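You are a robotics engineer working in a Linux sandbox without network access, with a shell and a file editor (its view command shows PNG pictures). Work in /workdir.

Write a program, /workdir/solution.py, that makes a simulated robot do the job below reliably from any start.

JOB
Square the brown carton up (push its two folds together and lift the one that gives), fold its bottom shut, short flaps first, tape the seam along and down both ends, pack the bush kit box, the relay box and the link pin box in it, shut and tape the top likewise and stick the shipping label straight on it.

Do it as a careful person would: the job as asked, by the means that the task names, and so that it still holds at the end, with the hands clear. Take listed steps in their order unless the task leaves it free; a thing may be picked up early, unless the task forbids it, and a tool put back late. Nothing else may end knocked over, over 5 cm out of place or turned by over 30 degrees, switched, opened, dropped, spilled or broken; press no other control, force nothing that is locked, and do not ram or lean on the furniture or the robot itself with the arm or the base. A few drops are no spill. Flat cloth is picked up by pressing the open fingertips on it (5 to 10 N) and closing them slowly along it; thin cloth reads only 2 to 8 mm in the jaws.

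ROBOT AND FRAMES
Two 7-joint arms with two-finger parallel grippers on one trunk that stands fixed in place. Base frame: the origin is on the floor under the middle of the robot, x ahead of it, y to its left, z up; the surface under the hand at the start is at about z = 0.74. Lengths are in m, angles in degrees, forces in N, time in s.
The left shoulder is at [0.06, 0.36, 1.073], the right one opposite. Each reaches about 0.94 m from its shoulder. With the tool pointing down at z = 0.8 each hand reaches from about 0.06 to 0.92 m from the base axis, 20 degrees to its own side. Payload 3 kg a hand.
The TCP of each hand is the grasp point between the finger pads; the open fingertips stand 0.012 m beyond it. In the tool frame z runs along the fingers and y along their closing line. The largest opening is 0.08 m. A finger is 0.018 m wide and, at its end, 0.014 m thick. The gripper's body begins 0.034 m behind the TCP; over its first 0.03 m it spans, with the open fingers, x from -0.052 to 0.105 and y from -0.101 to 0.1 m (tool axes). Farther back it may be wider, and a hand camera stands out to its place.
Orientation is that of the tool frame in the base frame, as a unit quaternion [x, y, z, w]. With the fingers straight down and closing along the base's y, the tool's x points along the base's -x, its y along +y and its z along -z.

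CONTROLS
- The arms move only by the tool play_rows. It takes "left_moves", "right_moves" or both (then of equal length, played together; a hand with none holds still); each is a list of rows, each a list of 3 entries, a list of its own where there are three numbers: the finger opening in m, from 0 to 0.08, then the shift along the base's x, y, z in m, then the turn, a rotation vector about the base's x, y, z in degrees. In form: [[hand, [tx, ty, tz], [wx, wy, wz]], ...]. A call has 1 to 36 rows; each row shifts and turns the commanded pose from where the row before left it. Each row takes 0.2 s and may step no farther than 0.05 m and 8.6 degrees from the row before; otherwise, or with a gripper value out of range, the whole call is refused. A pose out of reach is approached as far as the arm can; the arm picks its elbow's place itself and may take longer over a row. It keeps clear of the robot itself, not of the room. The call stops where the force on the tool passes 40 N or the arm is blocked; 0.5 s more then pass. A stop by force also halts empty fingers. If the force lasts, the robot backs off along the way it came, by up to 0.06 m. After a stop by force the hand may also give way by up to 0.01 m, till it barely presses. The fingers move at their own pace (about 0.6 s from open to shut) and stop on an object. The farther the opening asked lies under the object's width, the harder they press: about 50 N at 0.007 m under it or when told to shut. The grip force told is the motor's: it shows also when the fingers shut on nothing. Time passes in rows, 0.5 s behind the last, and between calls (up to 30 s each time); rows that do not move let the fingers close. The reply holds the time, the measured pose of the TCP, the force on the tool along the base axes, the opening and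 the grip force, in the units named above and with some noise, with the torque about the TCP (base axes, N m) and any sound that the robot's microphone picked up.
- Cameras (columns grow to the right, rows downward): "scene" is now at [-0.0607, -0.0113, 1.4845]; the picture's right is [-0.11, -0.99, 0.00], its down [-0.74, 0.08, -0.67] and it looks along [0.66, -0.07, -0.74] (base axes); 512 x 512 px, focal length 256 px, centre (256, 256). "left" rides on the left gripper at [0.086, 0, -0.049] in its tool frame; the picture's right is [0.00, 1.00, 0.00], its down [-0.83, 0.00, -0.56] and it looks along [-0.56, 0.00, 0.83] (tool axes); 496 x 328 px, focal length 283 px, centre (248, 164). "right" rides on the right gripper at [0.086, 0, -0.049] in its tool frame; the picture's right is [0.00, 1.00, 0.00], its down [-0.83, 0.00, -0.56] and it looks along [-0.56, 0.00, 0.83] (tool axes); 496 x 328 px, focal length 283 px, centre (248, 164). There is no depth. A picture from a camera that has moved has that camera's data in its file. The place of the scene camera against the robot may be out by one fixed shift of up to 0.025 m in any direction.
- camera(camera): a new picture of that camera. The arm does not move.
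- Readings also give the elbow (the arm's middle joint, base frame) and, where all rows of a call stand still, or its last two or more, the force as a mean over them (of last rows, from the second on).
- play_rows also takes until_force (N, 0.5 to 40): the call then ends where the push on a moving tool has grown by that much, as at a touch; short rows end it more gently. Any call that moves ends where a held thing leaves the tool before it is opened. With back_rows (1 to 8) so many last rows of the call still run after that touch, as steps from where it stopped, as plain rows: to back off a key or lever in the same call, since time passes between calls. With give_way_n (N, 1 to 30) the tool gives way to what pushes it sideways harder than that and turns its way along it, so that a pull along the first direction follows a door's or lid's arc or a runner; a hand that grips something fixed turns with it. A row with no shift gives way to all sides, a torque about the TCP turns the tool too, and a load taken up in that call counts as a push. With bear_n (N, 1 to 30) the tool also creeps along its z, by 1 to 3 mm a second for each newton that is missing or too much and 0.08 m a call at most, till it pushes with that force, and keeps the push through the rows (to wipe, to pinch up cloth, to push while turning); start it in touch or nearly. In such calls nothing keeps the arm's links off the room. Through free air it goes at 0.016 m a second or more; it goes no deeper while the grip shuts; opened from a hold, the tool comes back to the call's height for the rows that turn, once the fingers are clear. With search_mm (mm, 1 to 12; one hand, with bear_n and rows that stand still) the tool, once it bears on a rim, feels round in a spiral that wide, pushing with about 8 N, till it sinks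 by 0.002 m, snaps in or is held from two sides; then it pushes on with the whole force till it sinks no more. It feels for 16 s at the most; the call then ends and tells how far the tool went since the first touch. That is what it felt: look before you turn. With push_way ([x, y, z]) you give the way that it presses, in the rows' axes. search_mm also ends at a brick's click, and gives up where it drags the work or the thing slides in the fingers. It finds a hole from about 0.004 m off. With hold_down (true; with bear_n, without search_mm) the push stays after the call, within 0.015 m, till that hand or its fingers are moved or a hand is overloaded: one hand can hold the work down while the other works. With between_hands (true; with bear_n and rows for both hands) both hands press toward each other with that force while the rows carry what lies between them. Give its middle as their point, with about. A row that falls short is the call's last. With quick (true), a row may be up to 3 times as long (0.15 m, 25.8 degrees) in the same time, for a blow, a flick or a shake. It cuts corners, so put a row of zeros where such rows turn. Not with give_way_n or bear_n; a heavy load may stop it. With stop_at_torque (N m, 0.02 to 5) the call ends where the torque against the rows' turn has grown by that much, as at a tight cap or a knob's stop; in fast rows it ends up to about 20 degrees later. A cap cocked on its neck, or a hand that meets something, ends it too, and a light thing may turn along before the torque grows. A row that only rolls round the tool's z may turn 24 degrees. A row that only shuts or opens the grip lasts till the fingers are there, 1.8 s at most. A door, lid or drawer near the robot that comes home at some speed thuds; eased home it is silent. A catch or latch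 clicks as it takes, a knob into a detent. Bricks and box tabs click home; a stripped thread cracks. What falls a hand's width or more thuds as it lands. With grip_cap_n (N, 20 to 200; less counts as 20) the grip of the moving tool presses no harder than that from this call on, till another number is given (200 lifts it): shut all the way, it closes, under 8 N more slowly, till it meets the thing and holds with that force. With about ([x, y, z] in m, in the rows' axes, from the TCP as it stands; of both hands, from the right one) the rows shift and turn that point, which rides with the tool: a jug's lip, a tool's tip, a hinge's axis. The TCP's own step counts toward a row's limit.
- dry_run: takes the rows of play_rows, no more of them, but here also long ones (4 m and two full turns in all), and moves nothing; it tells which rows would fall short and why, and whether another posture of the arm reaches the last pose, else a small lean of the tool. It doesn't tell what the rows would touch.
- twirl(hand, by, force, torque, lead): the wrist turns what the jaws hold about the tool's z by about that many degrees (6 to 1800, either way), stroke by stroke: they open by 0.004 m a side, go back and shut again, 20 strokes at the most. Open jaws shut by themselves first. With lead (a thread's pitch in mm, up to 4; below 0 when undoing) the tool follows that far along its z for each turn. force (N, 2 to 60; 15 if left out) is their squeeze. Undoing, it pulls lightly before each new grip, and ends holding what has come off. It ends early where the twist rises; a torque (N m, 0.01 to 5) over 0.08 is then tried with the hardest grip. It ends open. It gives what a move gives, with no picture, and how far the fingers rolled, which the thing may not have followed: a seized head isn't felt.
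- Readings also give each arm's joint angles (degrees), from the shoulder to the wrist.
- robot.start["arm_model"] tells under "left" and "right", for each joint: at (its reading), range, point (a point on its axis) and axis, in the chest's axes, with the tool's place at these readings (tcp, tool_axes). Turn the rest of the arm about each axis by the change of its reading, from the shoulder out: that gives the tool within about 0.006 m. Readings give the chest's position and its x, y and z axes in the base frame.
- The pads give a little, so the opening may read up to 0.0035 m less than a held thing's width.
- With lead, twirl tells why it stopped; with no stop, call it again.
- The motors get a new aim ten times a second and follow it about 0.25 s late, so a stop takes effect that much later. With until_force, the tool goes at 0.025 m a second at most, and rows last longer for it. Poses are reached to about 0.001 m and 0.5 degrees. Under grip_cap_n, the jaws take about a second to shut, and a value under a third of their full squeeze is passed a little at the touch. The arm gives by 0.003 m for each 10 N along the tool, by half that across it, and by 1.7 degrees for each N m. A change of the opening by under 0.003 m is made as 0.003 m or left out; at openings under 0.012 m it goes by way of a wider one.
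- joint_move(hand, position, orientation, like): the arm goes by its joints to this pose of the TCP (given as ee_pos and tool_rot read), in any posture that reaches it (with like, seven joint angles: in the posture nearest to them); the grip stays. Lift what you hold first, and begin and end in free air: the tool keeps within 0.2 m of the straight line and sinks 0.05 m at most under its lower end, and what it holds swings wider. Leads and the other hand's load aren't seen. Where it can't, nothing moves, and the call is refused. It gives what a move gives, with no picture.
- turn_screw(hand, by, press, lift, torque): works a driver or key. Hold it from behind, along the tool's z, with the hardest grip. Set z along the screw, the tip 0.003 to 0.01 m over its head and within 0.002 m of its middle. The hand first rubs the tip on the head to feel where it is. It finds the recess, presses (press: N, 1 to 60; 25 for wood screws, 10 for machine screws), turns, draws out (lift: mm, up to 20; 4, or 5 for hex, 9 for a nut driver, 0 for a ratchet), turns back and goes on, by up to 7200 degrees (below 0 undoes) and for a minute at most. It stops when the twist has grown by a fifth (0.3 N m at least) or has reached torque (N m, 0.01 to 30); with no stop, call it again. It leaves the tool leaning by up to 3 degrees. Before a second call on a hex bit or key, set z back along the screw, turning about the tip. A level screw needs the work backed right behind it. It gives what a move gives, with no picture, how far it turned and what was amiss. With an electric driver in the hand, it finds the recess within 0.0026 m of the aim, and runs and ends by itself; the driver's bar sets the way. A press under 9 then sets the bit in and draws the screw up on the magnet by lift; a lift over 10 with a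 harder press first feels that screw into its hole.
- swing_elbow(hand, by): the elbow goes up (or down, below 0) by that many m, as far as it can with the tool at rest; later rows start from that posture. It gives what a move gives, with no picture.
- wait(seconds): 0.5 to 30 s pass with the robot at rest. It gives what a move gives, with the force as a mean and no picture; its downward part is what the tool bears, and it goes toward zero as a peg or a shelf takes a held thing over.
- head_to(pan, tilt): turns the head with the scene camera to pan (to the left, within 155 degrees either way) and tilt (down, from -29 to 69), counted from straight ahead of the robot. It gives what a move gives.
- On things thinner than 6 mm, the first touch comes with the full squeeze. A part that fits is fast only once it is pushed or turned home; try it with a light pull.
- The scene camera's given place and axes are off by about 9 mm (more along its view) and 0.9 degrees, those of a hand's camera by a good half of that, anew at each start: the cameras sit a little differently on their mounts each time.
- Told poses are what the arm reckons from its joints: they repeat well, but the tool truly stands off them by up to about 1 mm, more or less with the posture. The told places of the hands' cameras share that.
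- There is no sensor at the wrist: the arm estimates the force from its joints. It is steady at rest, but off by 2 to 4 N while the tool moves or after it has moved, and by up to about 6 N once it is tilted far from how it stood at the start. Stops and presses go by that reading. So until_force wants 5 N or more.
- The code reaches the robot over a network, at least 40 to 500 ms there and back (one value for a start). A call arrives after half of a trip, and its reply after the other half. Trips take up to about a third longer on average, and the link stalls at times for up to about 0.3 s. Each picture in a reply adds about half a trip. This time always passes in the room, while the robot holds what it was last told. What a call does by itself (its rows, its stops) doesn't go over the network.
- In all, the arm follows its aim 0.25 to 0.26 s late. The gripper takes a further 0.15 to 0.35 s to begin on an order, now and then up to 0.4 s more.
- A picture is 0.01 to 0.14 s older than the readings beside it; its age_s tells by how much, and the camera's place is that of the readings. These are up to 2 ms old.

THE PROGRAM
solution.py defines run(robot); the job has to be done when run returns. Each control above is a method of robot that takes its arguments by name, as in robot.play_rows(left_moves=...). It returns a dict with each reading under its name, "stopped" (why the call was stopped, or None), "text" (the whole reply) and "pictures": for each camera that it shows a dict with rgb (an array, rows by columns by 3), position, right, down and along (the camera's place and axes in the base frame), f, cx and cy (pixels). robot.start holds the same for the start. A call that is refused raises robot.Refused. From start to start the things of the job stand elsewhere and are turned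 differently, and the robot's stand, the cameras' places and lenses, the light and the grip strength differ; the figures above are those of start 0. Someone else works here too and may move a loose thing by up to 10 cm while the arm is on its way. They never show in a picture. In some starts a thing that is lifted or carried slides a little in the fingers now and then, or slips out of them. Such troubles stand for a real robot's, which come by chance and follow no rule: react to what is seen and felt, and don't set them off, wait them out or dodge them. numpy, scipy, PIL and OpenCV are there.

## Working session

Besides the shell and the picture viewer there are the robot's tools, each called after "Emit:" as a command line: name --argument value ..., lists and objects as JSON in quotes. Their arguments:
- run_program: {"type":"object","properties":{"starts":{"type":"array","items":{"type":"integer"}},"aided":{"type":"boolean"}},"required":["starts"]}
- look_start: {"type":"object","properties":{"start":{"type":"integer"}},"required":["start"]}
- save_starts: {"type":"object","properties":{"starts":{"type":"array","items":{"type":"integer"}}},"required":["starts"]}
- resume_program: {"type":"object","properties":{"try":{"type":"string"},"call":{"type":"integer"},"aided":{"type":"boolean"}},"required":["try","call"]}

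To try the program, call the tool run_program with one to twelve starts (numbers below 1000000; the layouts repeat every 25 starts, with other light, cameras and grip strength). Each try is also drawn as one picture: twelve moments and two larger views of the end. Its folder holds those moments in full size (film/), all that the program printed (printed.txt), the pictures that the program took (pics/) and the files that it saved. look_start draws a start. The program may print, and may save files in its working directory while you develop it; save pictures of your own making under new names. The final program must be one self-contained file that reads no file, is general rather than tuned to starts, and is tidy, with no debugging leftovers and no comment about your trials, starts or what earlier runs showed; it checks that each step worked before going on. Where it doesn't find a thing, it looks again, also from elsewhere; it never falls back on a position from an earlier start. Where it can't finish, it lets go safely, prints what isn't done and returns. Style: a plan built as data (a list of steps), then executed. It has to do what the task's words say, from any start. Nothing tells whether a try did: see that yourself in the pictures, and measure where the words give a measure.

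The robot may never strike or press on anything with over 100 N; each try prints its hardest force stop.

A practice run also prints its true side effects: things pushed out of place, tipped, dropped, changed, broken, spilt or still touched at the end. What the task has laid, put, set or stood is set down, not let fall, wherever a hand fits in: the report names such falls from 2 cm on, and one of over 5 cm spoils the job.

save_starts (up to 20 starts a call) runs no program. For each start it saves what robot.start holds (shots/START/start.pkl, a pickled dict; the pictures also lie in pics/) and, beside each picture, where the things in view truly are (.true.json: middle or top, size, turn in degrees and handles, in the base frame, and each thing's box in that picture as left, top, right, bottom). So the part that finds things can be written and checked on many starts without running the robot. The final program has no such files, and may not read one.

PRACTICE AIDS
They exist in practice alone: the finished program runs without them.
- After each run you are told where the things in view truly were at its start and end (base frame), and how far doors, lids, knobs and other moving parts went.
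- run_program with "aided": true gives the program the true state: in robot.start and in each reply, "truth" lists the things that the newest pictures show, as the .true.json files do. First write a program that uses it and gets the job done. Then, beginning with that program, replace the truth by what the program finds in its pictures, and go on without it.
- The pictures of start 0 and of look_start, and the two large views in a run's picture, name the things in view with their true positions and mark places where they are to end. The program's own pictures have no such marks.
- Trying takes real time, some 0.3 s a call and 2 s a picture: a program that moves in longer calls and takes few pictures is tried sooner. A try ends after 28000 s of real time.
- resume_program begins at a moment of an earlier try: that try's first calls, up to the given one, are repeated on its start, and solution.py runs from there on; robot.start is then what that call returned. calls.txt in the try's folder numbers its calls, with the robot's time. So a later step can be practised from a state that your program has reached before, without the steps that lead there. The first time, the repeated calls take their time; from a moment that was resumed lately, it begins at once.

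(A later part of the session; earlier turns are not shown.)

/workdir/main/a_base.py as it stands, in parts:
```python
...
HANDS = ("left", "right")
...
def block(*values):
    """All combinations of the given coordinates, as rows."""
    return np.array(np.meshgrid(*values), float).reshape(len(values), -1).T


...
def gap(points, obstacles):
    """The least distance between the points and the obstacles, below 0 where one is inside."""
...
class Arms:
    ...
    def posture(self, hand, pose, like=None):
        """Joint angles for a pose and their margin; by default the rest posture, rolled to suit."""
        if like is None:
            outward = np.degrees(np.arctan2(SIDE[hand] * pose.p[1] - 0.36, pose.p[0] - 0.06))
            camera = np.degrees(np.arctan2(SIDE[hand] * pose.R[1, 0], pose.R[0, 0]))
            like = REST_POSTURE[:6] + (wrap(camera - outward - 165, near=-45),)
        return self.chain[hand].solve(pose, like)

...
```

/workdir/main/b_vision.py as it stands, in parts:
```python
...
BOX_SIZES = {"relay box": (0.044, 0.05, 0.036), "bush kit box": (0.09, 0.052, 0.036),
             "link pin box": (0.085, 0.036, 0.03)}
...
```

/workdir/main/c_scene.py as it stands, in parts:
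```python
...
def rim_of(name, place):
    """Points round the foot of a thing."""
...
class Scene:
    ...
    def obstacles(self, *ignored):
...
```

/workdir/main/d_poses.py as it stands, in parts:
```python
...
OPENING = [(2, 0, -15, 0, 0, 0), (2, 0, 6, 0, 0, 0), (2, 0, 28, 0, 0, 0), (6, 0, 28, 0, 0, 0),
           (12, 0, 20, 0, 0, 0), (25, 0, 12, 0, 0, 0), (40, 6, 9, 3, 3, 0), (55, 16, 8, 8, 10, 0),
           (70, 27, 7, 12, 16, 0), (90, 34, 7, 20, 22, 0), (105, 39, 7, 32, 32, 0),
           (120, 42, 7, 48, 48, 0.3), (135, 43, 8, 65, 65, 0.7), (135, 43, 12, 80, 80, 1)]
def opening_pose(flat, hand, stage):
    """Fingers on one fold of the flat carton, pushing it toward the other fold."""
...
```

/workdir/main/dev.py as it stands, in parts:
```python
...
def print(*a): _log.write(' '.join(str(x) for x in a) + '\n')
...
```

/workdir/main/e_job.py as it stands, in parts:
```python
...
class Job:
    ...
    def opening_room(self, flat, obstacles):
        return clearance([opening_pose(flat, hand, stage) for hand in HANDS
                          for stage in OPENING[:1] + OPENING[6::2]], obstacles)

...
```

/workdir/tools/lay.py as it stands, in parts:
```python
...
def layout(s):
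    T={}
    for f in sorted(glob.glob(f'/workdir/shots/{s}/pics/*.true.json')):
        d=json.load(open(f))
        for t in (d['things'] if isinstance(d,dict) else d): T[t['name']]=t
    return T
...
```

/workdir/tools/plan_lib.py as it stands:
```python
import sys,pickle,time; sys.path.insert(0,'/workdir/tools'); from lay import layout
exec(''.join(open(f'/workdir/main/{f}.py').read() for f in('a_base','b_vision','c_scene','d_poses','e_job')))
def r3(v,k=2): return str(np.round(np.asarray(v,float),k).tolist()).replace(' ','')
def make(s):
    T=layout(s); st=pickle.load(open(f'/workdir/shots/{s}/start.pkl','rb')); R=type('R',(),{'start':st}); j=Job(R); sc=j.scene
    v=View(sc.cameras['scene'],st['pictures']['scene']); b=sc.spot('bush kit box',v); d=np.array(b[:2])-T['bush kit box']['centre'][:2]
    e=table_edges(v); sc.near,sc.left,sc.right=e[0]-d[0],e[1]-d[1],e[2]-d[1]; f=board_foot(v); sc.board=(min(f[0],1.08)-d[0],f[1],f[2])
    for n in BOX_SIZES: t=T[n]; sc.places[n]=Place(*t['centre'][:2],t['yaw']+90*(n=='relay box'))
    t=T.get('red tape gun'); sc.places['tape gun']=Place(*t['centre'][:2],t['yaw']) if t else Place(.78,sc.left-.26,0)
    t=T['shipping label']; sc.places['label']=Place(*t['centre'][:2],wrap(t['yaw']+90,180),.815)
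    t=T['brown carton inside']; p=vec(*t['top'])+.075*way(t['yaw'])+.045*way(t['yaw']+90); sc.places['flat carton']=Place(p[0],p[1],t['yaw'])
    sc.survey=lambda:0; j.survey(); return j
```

```bash
cd /workdir && cat > /tmp/d2.py <<'E'
exec(open('/workdir/tools/plan_lib.py').read())
for s in range(25):
    j=make(s); sc=j.scene; ob=sc.obstacles('flat carton',*BOX_SIZES); f=sc.places['flat carton']
    m=min(j.arms.posture(h,opening_pose(f,h,OPENING[k]))[1] for h in HANDS for k in(0,))
    room=j.opening_room(f,ob); best=None
    lying=min(gap(rim_of('flat carton',f),ob),.01)
    for dx,dy in sorted(block(np.arange(-.1,.03,.01),np.arange(-.12,.13,.01)).tolist(),key=lambda d:np.hypot(*d)):
        g=f._replace(x=f.x+dx,y=f.y+dy)
        if g.x>sc.near+.1 and j.opening_room(g,ob)>.012 and gap(rim_of('flat carton',g),ob)>=lying: best=(dx,dy); break
    print(s,r3(f[:3]),'site',r3(j.site[:2]),'m%d room %d'%(m,room*1e3),'lying %d'%(lying*1e3),best and r3(best),'' if 'red tape gun' in layout(s) else 'gun?')
E
python /tmp/d2.py
```

```text
0 [0.71,-0.01,-97.0] site [0.68,0.04] m48 room 61 lying 10 [-0.0,-0.0] 
1 [0.7,0.03,-92.0] site [0.67,0.08] m52 room -4 lying 10 [-0.0,0.02] gun?
2 [0.68,-0.08,-110.0] site [0.67,0.03] m41 room 54 lying 10 [-0.0,-0.0] gun?
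3 [0.76,-0.09,-93.0] site [0.66,0.02] m38 room -21 lying 10 None 
4 [0.74,0.05,-90.0] site [0.66,0.04] m45 room -2 lying 10 [-0.02,-0.0] gun?
5 [0.71,-0.07,-104.0] site [0.67,0.02] m40 room 33 lying 4 [-0.0,-0.0] 
6 [0.68,-0.09,-108.0] site [0.65,0.04] m42 room 77 lying 10 [-0.0,-0.0] 
7 [0.72,-0.07,-88.0] site [0.67,0.04] m49 room 5 lying 1 [-0.01,-0.0] 
8 [0.71,-0.13,-91.0] site [0.66,0.02] m45 room -14 lying 10 [-0.02,0.03] 
9 [0.71,-0.19,-94.0] site [0.65,0.01] m38 room 2 lying 10 [-0.01,0.01] gun?
10 [0.7,0.05,-101.0] site [0.65,0.04] m49 room 28 lying 10 [-0.0,-0.0] 
11 [0.72,-0.07,-102.0] site [0.67,0.04] m40 room 35 lying 6 [-0.0,-0.0] 
12 [0.71,-0.03,-72.0] site [0.64,0.09] m43 room -25 lying 10 [-0.06,0.11] 
13 [0.7,0.01,-106.0] site [0.64,0.12] m45 room 0 lying -33 [-0.02,0.01] gun?
14 [0.7,0.02,-94.0] site [0.63,0.08] m51 room -13 lying 10 [-0.03,0.02] 
15 [0.67,0.04,-95.0] site [0.66,0.05] m55 room 38 lying 10 [-0.0,-0.0] 
16 [0.71,-0.04,-96.0] site [0.66,0.04] m47 room -7 lying -18 [-0.02,0.01] gun?
17 [0.72,-0.02,-90.0] site [0.63,0.04] m50 room 4 lying 10 [-0.03,-0.0] 
18 [0.73,0.02,-98.0] site [0.67,0.12] m46 room -25 lying 10 [-0.06,0.05] 
19 [0.69,-0.01,-79.0] site [0.63,0.08] m49 room -21 lying 10 [-0.05,0.1] gun?
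20 [0.71,0.0,-94.0] site [0.63,0.04] m50 room 26 lying -10 [-0.0,-0.0] gun?
21 [0.73,-0.1,-90.0] site [0.63,-0.03] m45 room -3 lying 10 [-0.09,-0.01] 
22 [0.7,-0.11,-81.0] site [0.64,0.04] m52 room -7 lying -15 [-0.02,0.02] 
23 [0.7,0.03,-111.0] site [0.63,0.04] m43 room 10 lying -9 [-0.01,-0.0] gun?
24 [0.72,0.05,-86.0] site [0.63,0.04] m46 room -18 lying -9 [-0.04,0.02] 
```

```bash
cd /workdir && for f in src/ex2[4-9].py src/ex3[0-5].py; do echo "$f $(wc -l <$f) $(grep -c -i 'roller\|psi' $f) $(grep -c -i label $f) $(grep -c -i 'relay' $f)"; done; sed -n 1,200p src/ex33.py | cut -c1-260
```

```text
src/ex24.py 27 3 0 0
src/ex25.py 18 3 0 0
src/ex26.py 11 4 0 0
src/ex27.py 24 0 0 0
src/ex28.py 15 0 0 0
src/ex29.py 28 0 0 0
src/ex30.py 12 0 0 0
src/ex31.py 30 0 0 0
src/ex32.py 22 0 0 0
src/ex33.py 15 0 2 0
src/ex34.py 15 0 1 0
src/ex35.py 20 0 1 0
def run(robot):
    b=Bot(robot); b.grip={'left':0.07,'right':0.03}
    def lab(tag,cam='right'):
        b.truth={}; b.cam(cam,tag); t=b.truth.get('shipping label'); print(tag,t and {k:v for k,v in t.items() if k not in('name','box')},b.force('right'),b.last['right_grip_width'])
    def side(hd,a,cam=1):
        h=dirv(hd); t=np.radians(a); z=h*np.cos(t)-Z*np.sin(t); x=np.cross(Z,h)*cam; return np.column_stack([x,np.cross(z,x),z])
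    b.cam('scene'); print([t for n,t in b.truth.items() if 'leaflet' in n or 'feeder' in n or 'label' in n])
    jgo(b,'right',A(0.88,-0.08,1.0),tool(30,35,-1),[15,25,0,85,0,40,-165]); b.cam('right','leaf')
    L=A(0.933,-0.275,0.815); h=dirv(19); E=L-h*0.057; R=side(19,45,1); p=E+h*0.018-R[:,2]*0.012
    jgo(b,'right',p-h*0.05+Z*0.15,R,[10,48,-2,85,80,9,4]); lab('l0')
    b.go('right',(p-h*0.04,R,0.03),step=0.02); b.go('right',(p,R),step=0.005); lab('l1')
    b.go('right',(None,None,0.0)); lab('l2')
    for k,(a,u) in enumerate(((0.02,0.005),(0.05,0.015),(0.10,0.03),(0.11,0.08))):
        b.go('right',(p-h*a+Z*u,R),step=0.005); lab('m%d'%k)
    lab('s','scene')
```

```bash
cd /workdir && for k in 24 25 26 27 28 29 30 31 32 34 35; do echo "#### $k"; cut -c1-330 src/ex$k.py; done
```

```text
#### 24
def run(robot):
    b=Bot(robot); K={h:Kin(robot.start,h) for h in('left','right')}
    C=A(0.699,0.067,0.9185); d=dirv(25); n=dirv(115); KB=('back bottom','front bottom','tape','inside')
    def hp(yaw,t,h,g):
        R=tool(25+yaw,t,-1); return C+d*0.05+Z*h-R[:,2]*0.012-R[:,0]*0.009,R,g
    p,R,g=hp(0,20,0.075,0.08); jmove(b,'right',p,R,[0,55,48,72,-45,50,25]); status(b,'r',1); b.go('right',(None,None,0.08)); b.ramp=True
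    for a in((0,20,0.03,0.08),(0,20,0.015,0.06),(0,20,0.005,0.04),(0,20,-0.002,0.025),(30,25,-0.002,0.025),(55,28,-0.002,0.04),(76,30,-0.002,0.06),(76,45,-0.003,0.06),(72,45,-0.003,0.054)):
        b.go('right',hp(*a),step=0.005,turn=5); status(b,str(a)); b.tr(name='a%d'%a[0],keys=KB+('left wall',))
    status(b,'held',1)
    def to(tag,s,h,psi,look=False,**kw):
        b.go('left',gp(C+d*s+Z*h,d,psi),**{'step':0.005,'turn':3,**kw})
        print(tag,'s%.3f h%.3f psi%d'%(s,h,psi),'Fl d%.1f z%.1f Tn%.2f; Fr d%.1f z%.1f'%(b.force('left')@d,b.force('left')[2],A(b.last['left_ft_torque'])@n,b.force('right')@d,b.force('right')[2]),np.round(b.last['left_joint angles']).astype(int).tolist())
        if look: b.tr(name=tag,keys=KB)
    p2,R2=gp(C-d*0.16+Z*0.05,d,-10); b.go('left',(p2+n*0.15,R2)); status(b,'a',1)
    to('pre',-0.15,-0.055,-15,step=0.04); to('pre',-0.135,-0.055,-15,True); to('in',-0.120,-0.055,-15,True); to('up',-0.120,-0.004,-15)
    for a in (30,60,90):
        t=np.radians(a); to('c%d'%a,-0.113-0.010*np.cos(t),0.0115*np.sin(t),-15)
    to('t1',-0.09,0.010,-15); to('t2',-0.085,0.010,-15,True)
    b.go('right',(b.cmd['right'][0]+Z*0.02,None),step=0.005); b.tr(name='lift',keys=KB)
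    b.go('right',(b.cmd['right'][0]+Z*0.01-n*0.10,tool(105,45,-1)))
    to('t3',-0.03,0.010,0); to('t4',0.03,0.010,15); to('t5',0.08,0.010,35,True)
    R=tool(105,45,-1); tip=C-n*0.045-d*0.02
    b.go('right',(tip+Z*0.03-R[:,2]*0.012,R,0.06)); b.go('right',(tip+Z*0.001-R[:,2]*0.012,R,0.06),step=0.01); status(b,'hold',1)
    to('t6',0.113,0.010,48,True)
    for a in (30,60,90):
        t=np.radians(a); to('c%d'%a,0.113+0.009*np.sin(t),0.010*np.cos(t),48)
    for h in (0.015,0.03,0.05): to('w%d'%(h*1000),0.113+0.007,-h,48,True)
#### 25
def run(robot):
    b=Bot(robot); K={h:Kin(robot.start,h) for h in('left','right')}
    C=A(0.699,0.067,0.9185); d=dirv(25); n=dirv(115); KB=('back bottom','front bottom','tape','inside')
    def to(tag,s,h,psi,look=False,**kw):
        b.go('left',gp(C+d*s+Z*h,d,psi),**{'step':0.005,'turn':3,**kw})
        print(tag,'s%.3f h%.3f psi%d'%(s,h,psi),'Fl d%.1f z%.1f Tn%.2f; Fr d%.1f z%.1f'%(b.force('left')@d,b.force('left')[2],A(b.last['left_ft_torque'])@n,b.force('right')@d,b.force('right')[2]),np.round(b.last['left_joint angles']).astype(int).tolist())
        if look: b.tr(name=tag,keys=KB)
    b.cmd['left']=gp(C-d*0.120-Z*0.004,d,-15); b.grip['right']=0.054
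    for s,h in((-0.116,0.006),(-0.112,0.013),(-0.108,0.020),(-0.100,0.020),(-0.099,0.016),(-0.099,0.013)): to('c',s,h,-15)
    to('t2',-0.085,0.012,-15,True)
    b.go('right',(b.cmd['right'][0]+Z*0.02,None),step=0.005)
    b.go('right',(b.cmd['right'][0]+Z*0.01-n*0.10,tool(105,45,-1)))
    to('t3',-0.03,0.012,0); to('t4',0.03,0.012,15); to('t5',0.08,0.012,35,True)
    R=tool(105,45,-1); tip=C-n*0.045-d*0.02-R[:,0]*0.009
    b.go('right',(tip+Z*0.03-R[:,2]*0.012,R,0.06)); b.go('right',(tip-Z*0.004-R[:,2]*0.012,R,0.06),step=0.01); status(b,'hold',1)
    to('t6',0.110,0.012,48,True)
    for s,h in((0.117,0.009),(0.121,0.003),(0.121,-0.005)): to('c',s,h,48)
    for h in (0.015,0.03,0.05): to('w%d'%(h*1000),0.121,-h,48,True)
#### 26
def run(robot):
    b=Bot(robot)
    C=A(0.699,0.067,0.9185); d=dirv(25); n=dirv(115); KB=('back bottom','front bottom','tape','inside')
    def to(tag,s,h,psi,look=False,**kw):
        b.go('left',gp(C+d*s+Z*h,d,psi),**{'step':0.005,'turn':2,**kw})
        print(tag,'s%.3f h%.3f psi%d'%(s,h,psi),'Fl d%.1f z%.1f Tn%.2f; Fr d%.1f z%.1f'%(b.force('left')@d,b.force('left')[2],A(b.last['left_ft_torque'])@n,b.force('right')@d,b.force('right')[2]),np.round(b.last['left_joint angles']).astype(int).tolist())
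        if look: b.tr(name=tag,keys=KB)
    b.cmd['left']=gp(C+d*0.121-Z*0.05,d,48); b.grip['right']=0.06
    to('w',0.121,-0.058,48)
    for psi in (44,41,38,35,32,29,26): to('p%d'%psi,0.121+max(0,40-psi)*0.0004,-0.058,psi)
    to('o',0.14,-0.058,26,True); to('o2',0.16,-0.05,26,True); to('o3',0.16,0.03,26,True)
#### 27
def run(robot):
    b=Bot(robot)
    C=A(0.699,0.065,0.9185); d=dirv(25); n=dirv(115); KB=('back bottom','front bottom','tape','inside')
    b.grip['left']=0.0; b.grip['right']=0.06
    b.go('right',(b.cmd['right'][0]+Z*0.05,None),(A(0.62,-0.3,1.08),tool(60,20,-1),0.07))
    Gz=rot(Z,-4); pg=A(0.818,0.395,0.769)+Gz@GP; Rg=Gz@DOWN
    p,R=gp(C+Z*0.10,d,0); b.go('left',(p+n*0.05,R)); b.go('left',(pg+Z*0.25,Rg)); status(b,'over',1)
    b.go('left',(pg+Z*0.02,Rg)); b.go('left',(pg-Z*0.004,Rg),step=0.004,until_force=6); b.show('down')
    b.go('left',(None,None,0.07)); b.go('left',(pg+Z*0.2,None)); b.tr(keys=('gun',))
    c0=C-Z*0.075
    def side(s,c,phi,tilt,press,yaw=0):
        Y=rot(Z,yaw); Qm=Y@rot(n,phi); m=-n*s; t=np.radians(tilt)
        z=m*np.cos(t)-Z*np.sin(t); x=m*np.sin(t)+Z*np.cos(t); R=np.column_stack([x,np.cross(z,x),z])
        tip=-m*(0.0785-press); p=tip-z*0.012-x*0.009*np.clip(tilt/8,-1,1)
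        return c+Qm@p,Qm@R,0.07
    def to(tag,c,phi,tilt,press,look=False,yaw=-25,**kw):
        b.both([side(1,c,phi,tilt,press,yaw)],[side(-1,c,phi,tilt,press,yaw)],**{'step':0.02,'turn':6,**kw}); print(tag,'Fn %.1f %.1f Fz %.1f %.1f'%(b.force('left')@n,b.force('right')@n,b.force('left')[2],b.force('right')[2]),np.round(b.last['left_joint angles']).astype(int).tolist(),np.round(b.last['right_joint angles']).astype
        if look: b.tr(name=tag,keys=('inside','carton@'))
    p,R,_=side(1,c0+Z*0.12,0,35,-0.04); jmove(b,'left',p,R,[0,30,10,100,90,50,60])
    p,R,_=side(-1,c0+Z*0.12,0,35,-0.04); jmove(b,'right',p,R,[8,60,3,52,45,88,64])
    to('pre',c0,0,35,-0.015,yaw=0); to('sq',c0,0,35,0.004,True,step=0.005,yaw=0)
    to('lift',c0+Z*0.03,0,35,0.004,yaw=0); c1=A(0.70,0.03,0.915); to('yaw',(c0+c1)/2+Z*0.015,0,35,0.004,yaw=-12);to('yaw',c1,0,35,0.004)
    for phi,tilt in((-22,35),(-45,35),(-67,30),(-90,20),(-112,5),(-135,-15),(-157,-32),(-180,-45)): to('r%d'%-phi,c1,phi,tilt,0.004,phi%45==0)
    c2=A(c1[0],c1[1],0.74+0.0755); to('dn',c2+Z*0.004,-180,-45,0.004);to('dn',c2,-180,-45,0.004,True); to('rel',c2,-180,-45,-0.02,True,step=0.005); to('up',c2+Z*0.15,-180,-45,-0.08,True)
#### 28
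def run(robot):
    b=Bot(robot)
    C=A(0.699,0.065,0.9185); d=dirv(25); n=dirv(115)
    c0=C-Z*0.06; G=[0.07]
    def side(s,c,phi,tilt,press,yaw=0):
        Y=rot(Z,yaw); Qm=Y@rot(n,phi); m=-n*s; t=np.radians(tilt)
        z=m*np.cos(t)-Z*np.sin(t); x=m*np.sin(t)+Z*np.cos(t); R=np.column_stack([x,np.cross(z,x),z])
        tip=-m*(0.0785-press); p=tip-z*0.012-x*0.009*np.clip(tilt/8,-1,1)
        return c+Qm@p,Qm@R,G[0]
    def to(tag,c,phi,tilt,press,look=False,yaw=-10,**kw):
        b.both([side(1,c,phi,tilt,press,yaw)],[side(-1,c,phi,tilt,press,yaw)],**{'step':0.02,'turn':6,**kw}); print(tag,'Fn %.1f %.1f Fz %.1f %.1f'%(b.force('left')@n,b.force('right')@n,b.force('left')[2],b.force('right')[2]),b.last['left_ft_torque'],b.last['right_ft_torque'])
        if look: b.tr(name=tag,keys=('inside','carton@'))
    to('sq',c0,0,35,0.004,yaw=0); to('y',c0,0,35,0.004,yaw=-20)
    for g,t,pr in((0.07,35,0.012),(0.07,15,0.006),(0.07,0,0.006),(0.0,0,0.006),(0.0,35,0.006)):
        to('o',c0,0,t,-0.008,yaw=-20); G[0]=g; to('o',c0,0,t,-0.008,yaw=-20); to('sq',c0,0,t,pr,yaw=-20,step=0.005); to('l%d_%d'%(g*100,t),c0+Z*0.015,0,t,pr,True,yaw=-20,step=0.003); to('dn',c0,0,t,pr,yaw=-20,step=0.003)
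#### 29
def run(robot):
    b=Bot(robot); Y=A(0,1,0); X=A(1,0,0)
    def side(s,c,seam,phi,tilt,press,g=0.07):
        # phi: 0 camera down, 90 toward the robot, 180 up; tilt>0 leans the wrist away from the camera
        m=-Y*s; t=np.radians(tilt); z=m*np.cos(t)-Z*np.sin(t); x=-m*np.sin(t)-Z*np.cos(t); R=np.column_stack([x,np.cross(z,x),z])
        Qm=rot(Z,seam)@rot(Y,phi); p=-m*(0.0785-press)-z*0.012+x*0.009*np.clip(tilt/8,-1,1)
        return c+Qm@p,Qm@R,g
    def to(tag,c,seam,phi,tilt,press,look=False,**kw):
        b.both([side(1,c,seam,phi,tilt,press)],[side(-1,c,seam,phi,tilt,press)],**{'step':0.02,'turn':6,**kw}); print(tag,'Fy %.1f %.1f Fz %.1f %.1f'%(b.force('left')[1],b.force('right')[1],b.force('left')[2],b.force('right')[2]))
        if look: b.tr(name=tag,keys=('inside','carton@'))
    C=A(0.699,0.065,0.9185); c=C-Z*0.022-dirv(25)*0.045
    p,R,_=side(1,c+Z*0.12,25,0,30,-0.04); jmove(b,'left',p,R,[20,25,-10,115,80,45,-120])
    p,R,_=side(-1,c+Z*0.12,25,0,30,-0.04); jmove(b,'right',p,R,[10,55,5,60,40,80,-110])
    to('pre',c,25,0,12,-0.015); to('sq',c,25,0,12,0.007,True,step=0.005); to('up',c+Z*0.015,25,0,12,0.007)
    c1=A(0.68-0.045,0.03,c[2]); to('y',(c+c1)/2+Z*0.015,12.5,0,12,0.007)
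    def roll(c,off,phi0,t0,t1,xc):
        # off: grip point from the carton's middle (x,z) at the start; the carton's half sizes (hx,hz) give the lift
        hx,hz=off[2:]; o=A(off[0],0,off[1])
        for a in range(0,91,15):
            Qm=rot(Y,a); low=hx*np.sin(np.radians(a))+hz*np.cos(np.radians(a))
            mid=A(xc,c[1],0.74+low+0.015); to('r%d'%(phi0+a),mid+Qm@o,0,phi0+a,t0+(t1-t0)*a/90,0.007,a in(0,45,90))
        e=mid+Qm@o-Z*0.015; to('dn',e,0,phi0+90,t1,0.007,step=0.004); to('rel',e,0,phi0+90,t1,-0.008,True,step=0.005); return e
    e=roll(c1,(-0.045,0.0675,0.114,0.0895),0,12,0,0.68)
    c2=A(0.684,0.03,e[2]); to('mv',c2,0,90,0,-0.008); to('sq',c2,0,90,0,0.007,step=0.005)
    e=roll(c2,(0.004,0.045,0.0895,0.114),90,0,-14,0.68)
    to('up',e+Z*0.2,0,180,-14,-0.08,True)
    for h,y in(('left',0.3),('right',-0.3)): jmove(b,h,A(0.6,y,1.1),DOWN,[10,5,4,115,0,60,15])
    b.tr(name='end',keys=('carton',))
#### 30
def run(robot):
    b=Bot(robot); Y=A(0,1,0); X=A(1,0,0); b.grip={'left':0.08,'right':0.08}
    def weigh(h):
        b.note(robot.wait(seconds=1)); return np.round(b.force(h),1).tolist(),b.last[h+'_ft_torque']
    for h,c,yaw,ht,drop in(('right',A(0.807,-0.333,0),5,0.036,0),('left',A(0.824,0.265,0),-10,0.03,0),('left',A(0.65,0.245,0),-38,0.036,1)):
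        R=rot(Z,yaw)@DOWN; p=c+Z*(0.74+ht)
        if not drop and (h=='right' or yaw==-10): jmove(b,h,p+Z*0.2,R,[10,20,4,100,0,60,15])
        b.go(h,(p+Z*0.1,R,0.08),(p,R)); b.go(h,(p+Z*0.05,R),step=0.01); print('empty',weigh(h)); b.go(h,(p,R))
        b.go(h,(None,None,0.0),grip_cap_n=20); b.show('grip'); b.go(h,(p+Z*0.05,R),step=0.01); print('held',weigh(h))
        if not drop: b.go(h,(p+Z*0.0005,R),step=0.01); b.go(h,(None,None,0.08)); b.go(h,(p+Z*0.25,R))
    C=A(0.75,0.03,0); R=rot(Z,-90)@DOWN
    b.go('left',(p+Z*0.22,None),(C+Z*0.99,R)); b.go('left',(C+Z*0.90,R),step=0.01); b.tr(name='in',keys=('top flap',)); b.go('left',(None,None,0.08)); b.go('left',(C+Z*1.05,R),(A(0.6,0.3,1.1),DOWN)); b.tr(name='e',keys=('box',))
#### 31
def run(robot):
    b=Bot(robot); Y=A(0,1,0); X=A(1,0,0); b.grip={'left':0.07,'right':0.07}; C=A(0.68,0.03,0.8435); KT=('front top','back top','carton@')
    def inner(s,ang,r=0.058,up=0):
        o=Y*s; t=np.radians(ang); R=tool(-90*s,20,-1); tip=C+o*0.0765+(o*np.sin(t)+Z*np.cos(t))*r+(-o*np.cos(t)+Z*np.sin(t))*0.002
        return tip-R[:,2]*0.012-R[:,0]*0.009+Z*up,R,0.06
    def sp(ang,look=False,up=0,**kw):
        b.both([inner(1,ang,up=up)],[inner(-1,ang,up=up)],**{'step':0.01,**kw}); status(b,'a%d'%ang)
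        if look: b.tr(name='a%d'%ang,keys=KT)
    for c,hd,ht,to in((A(0.65,0.245,0),142,0.036,A(0.64,0.62,0)),(A(0.824,0.265,0),170,0.03,A(0.76,0.62,0))):
        R=tool(hd,0); p=c+Z*(0.74+ht-0.01); b.go('left',(p+Z*0.25,R,0.08),(p+Z*0.04,R)); b.go('left',(p,R),step=0.02); b.go('left',(None,None,0.0),grip_cap_n=25)
        q=to+Z*p[2]; R=tool(90,0); b.go('left',(p+Z*0.08,None),(q+Z*0.08,R),(q+Z*0.01,R)); b.go('left',(q+Z*0.0005,R),step=0.005); b.go('left',(None,None,0.08)); b.go('left',(q+Z*0.25,R))
    b.go('left',(A(0.6,0.3,1.08),DOWN))
    sp(-6,up=0.06,step=0.04); sp(-6,True)
    for a in(15,30,45,60,80,100): sp(a,a in(30,60,100))
    for a in(80,60,40): sp(a,a==40)
    sp(40,up=0.1,step=0.03)
    home={'left':(A(0.6,0.3,1.08),DOWN),'right':(A(0.6,-0.3,1.08),DOWN)}; b.both([home['left']],[home['right']])
    for h,c,hd,ht,off,lat,base in(('left',A(0.64,0.62,0),-90,0.036,0.016,0.032,0),('right',A(0.807,-0.333,0),5,0.036,0.003,0.022,0),('left',A(0.76,0.62,0),-90,0.03,0.0,-0.02,0.036)):
        tl=30 if not base else 15; sg=1 if h=='left' else -1
        R=tool(hd,tl); p=c-dirv(hd)*off+Z*(0.74+ht-0.010)-R[:,2]*0.012+Z*0.004*tl/30
        if h=='right': b.go(h,(None,tool(90,tl)))
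        b.go(h,(p+Z*0.2,R,0.08),(p+Z*0.05,R)); b.go(h,(p,R),step=0.02); b.go(h,(None,None,0.0),grip_cap_n=25); print('grip',b.last[h+'_grip_width'])
        R2=tool(-90*sg,tl); q=A(C[0],C[1]-sg*lat,p[2]+0.007+base)
        b.go(h,(A(p[0],p[1],0.98),R),(A(q[0],q[1],0.98),R2)); b.go(h,(q+Z*0.09,R2),step=0.02); b.tr(keys=KT)
        b.go(h,(q,R2),step=0.005,until_force=6); print('down',np.round(b.pose(h)[0]-q,4),b.force(h)); b.tr(name='in%d'%(ht*1000+off*1000),keys=KT+('box',)); b.tr(h,'h%d'%(ht*1000+off*1000),keys=KT+('box',))
        b.go(h,(None,None,b.last[h+'_grip_width']+0.012)); b.go(h,(b.cmd[h][0]+Z*0.2,None),step=0.02); b.tr(h,'o%d'%(ht*1000+off*1000),keys=KT+('box',)); b.go(h,home[h])
    def outer(s,ang,r=0.06,up=0):
        o=Y*s; t=np.radians(ang); R=tool(-90*s,55,-1); tip=C+o*0.0765+(o*np.sin(t)+Z*np.cos(t))*r+(o*np.cos(t)-Z*np.sin(t))*0.002
        return tip-R[:,2]*0.012+R[:,0]*0.009+Z*up,R,0.08
    b.tr(name='packed',keys=KT)
#### 32
def run(robot):
    b=Bot(robot); Y=A(0,1,0); X=A(1,0,0); b.grip={'left':0.06,'right':0.06}; C=A(0.68,0.03,0.8435); KT=('front top','back top','inside')
    home={'left':(A(0.6,0.3,1.08),DOWN),'right':(A(0.6,-0.3,1.08),DOWN)}
    h='right'; R=tool(185,0); p=A(0.807,-0.333,0.766); b.go(h,(p+Z*0.25,R,0.08),(p+Z*0.04,R)); b.go(h,(p,R),step=0.02); b.go(h,(None,None,0.0),grip_cap_n=25)
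    q=A(0.65,-0.55,p[2]); R=tool(90,0); b.go(h,(p+Z*0.08,None),(q+Z*0.08,R),(q+Z*0.01,R)); b.go(h,(q+Z*0.0005,R),step=0.005); b.go(h,(None,None,0.08)); b.go(h,(q+Z*0.2,R))
    for nm,h,c,ht,off,lat,base in(('re','left',A(0.64,0.62,0),0.036,0.020,0.029,0),('bu','right',A(0.65,-0.55,0),0.036,0.002,0.024,0),('li','left',A(0.759,0.619,0),0.03,0.0,-0.02,0.036)):
        tl=30 if not base else 0; sg=1 if h=='left' else -1; hd=-90*sg
        R=tool(hd,tl); p=c-dirv(hd)*off+Z*(0.74+ht-0.001)
        b.go(h,(p+Z*0.25,R,0.08),(p+Z*0.05,R)); b.go(h,(p,R),step=0.02); b.go(h,(None,None,0.0),grip_cap_n=25); print('grip',b.last[h+'_grip_width'])
        q=A(C[0],C[1]-sg*lat,p[2]+0.0075+base)
        b.go(h,(A(p[0],p[1],0.98),R),(A(q[0],q[1],0.98),R)); b.go(h,(q+Z*0.09,R),step=0.02)
        b.go(h,(q,R),step=0.005,until_force=6); print('down',np.round(b.pose(h)[0]-q,4),b.force(h)); b.tr(h,'h'+nm,keys=KT+('box',))
        b.go(h,(None,None,b.last[h+'_grip_width']+0.012)); b.go(h,(b.cmd[h][0]+Z*0.2,None),step=0.02); b.tr(h,'o'+nm,keys=KT+('box',)); b.go(h,home[h])
    def outer(s,ang,r=0.06,out=0,up=0):
        o=Y*s; t=np.radians(ang); R=tool(-90*s,60,-1); tip=C+o*0.0765+(o*np.sin(t)+Z*np.cos(t))*r+(o*np.cos(t)-Z*np.sin(t))*0.002
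        return tip-R[:,2]*0.012+R[:,0]*0.009+Z*up+o*out,R,0.08
    b.tr(name='packed',keys=KT)
    def ou(ang,look=False,out=0,up=0,**kw):
        b.both([outer(1,ang,0.06,out,up)],[outer(-1,ang,0.06,out,up)],**{'step':0.01,**kw}); status(b,'a%d'%ang)
        if look: b.tr(name='u%d'%ang,keys=KT)
    ou(55,out=0.03,up=0.12,step=0.04); ou(55,out=0.03,step=0.04); ou(25); 
    for a in(0,-10,-20,-30): ou(a,True); ou(a+35,True)
#### 34
def run(robot):
    b=Bot(robot); b.grip={'left':0.08,'right':0.0}
    C=A(0.699,0.065,0.919); d=dirv(25); n=dirv(115); L=C-n*0.035
    def lab(tag,cam='left'):
        b.truth={}; b.cam(cam,tag); t=b.truth.get('shipping label')
        if t: e=A(t['centre'])-L; print(tag,'s%.3f l%.3f h%.3f'%(e@d,e@n,e[2]),t['yaw'],t['tilt'],t['foot_top_z'],b.force('right'),b.force('left'))
    def side(hd,a,cam=1):
        h=dirv(hd); t=np.radians(a); z=h*np.cos(t)-Z*np.sin(t); x=np.cross(Z,h)*cam; return np.column_stack([x,np.cross(z,x),z])
    def to(tag,s,h,a,g=None,**kw):
        R=side(25,a); b.go('right',(L+d*s+Z*h-R[:,2]*0.012,R,g),**{'step':0.005,'turn':3,**kw})
        if tag: lab(tag)
    jgo(b,'left',A(0.66,0.22,0.99),tool(-70,35,-1),[0,40,10,110,30,60,-60]); b.go('left',(None,None,0.08))
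    b.go('right',(b.cmd['right'][0]+Z*0.15,None))
    to('a',-0.02,0.11,45,step=0.04,turn=8); to('b',-0.022,0.075,35); to('c',-0.022,0.06,35); to('d',-0.027,0.045,38); to('e',-0.030,0.03,42); to('f',-0.033,0.018,45)
    to('g',-0.033,0.018,45,0.012); to('h',-0.05,0.018,45); to('i',-0.07,0.02,45); to('j',-0.10,0.04,45)
#### 35
def run(robot):
    b=Bot(robot); b.grip={'left':0.08,'right':0.0}
    C=A(0.699,0.065,0.919); d=dirv(25); n=dirv(115); L=C-n*0.035
    def lab(tag,cam='scene'):
        b.truth={}; b.cam(cam,tag); t=b.truth.get('shipping label')
        if t: e=A(t['centre'])-L; print(tag,'s%.3f l%.3f h%.3f'%(e@d,e@n,e[2]),t['yaw'],t['tilt'],t['foot_top_z'],b.force('right'),b.force('left'))
    def side(hd,a,cam=1):
        h=dirv(hd); t=np.radians(a); z=h*np.cos(t)-Z*np.sin(t); x=np.cross(Z,h)*cam; return np.column_stack([x,np.cross(z,x),z])
    def to(tag,s,h,a,g=None,**kw):
        R=side(25,a); b.go('right',(L+d*s+Z*h-R[:,2]*0.012,R,g),**{'step':0.005,'turn':3,**kw})
        if tag: lab(tag,'left')
    def pr(s,h,t=15,g=0.025):
        R=tool(205,t,-1); return L+d*s+Z*h-R[:,2]*0.012-R[:,0]*0.009*min(1,t/8),R,g
    p,R,g=pr(0.06,0.08); jgo(b,'left',p+n*0.05,R,[0,45,0,60,0,100,-150]); b.go('left',pr(0.05,0.03))
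    b.go('left',pr(0.05,-0.004),step=0.005); lab('p','left')
    to('g',-0.033,0.018,45,0.012); to('h',-0.043,0.018,45); to('i',-0.053,0.018,45); to('j',-0.07,0.02,45); to('k',-0.10,0.04,45)
    b.go('right',(b.cmd['right'][0]+Z*0.05-n*0.12,None)); jgo(b,'right',A(0.6,-0.35,1.08),DOWN,[10,5,4,115,0,60,15])
    for s in(0.025,0,-0.02,-0.038):
        b.go('left',(b.cmd['left'][0]+Z*0.012,None),pr(s,0.012),step=0.01); b.go('left',pr(s,-0.004),step=0.005); lab('q%d'%(s*1000),'left')
    b.go('left',pr(0,0.1)); lab('e','left')
```

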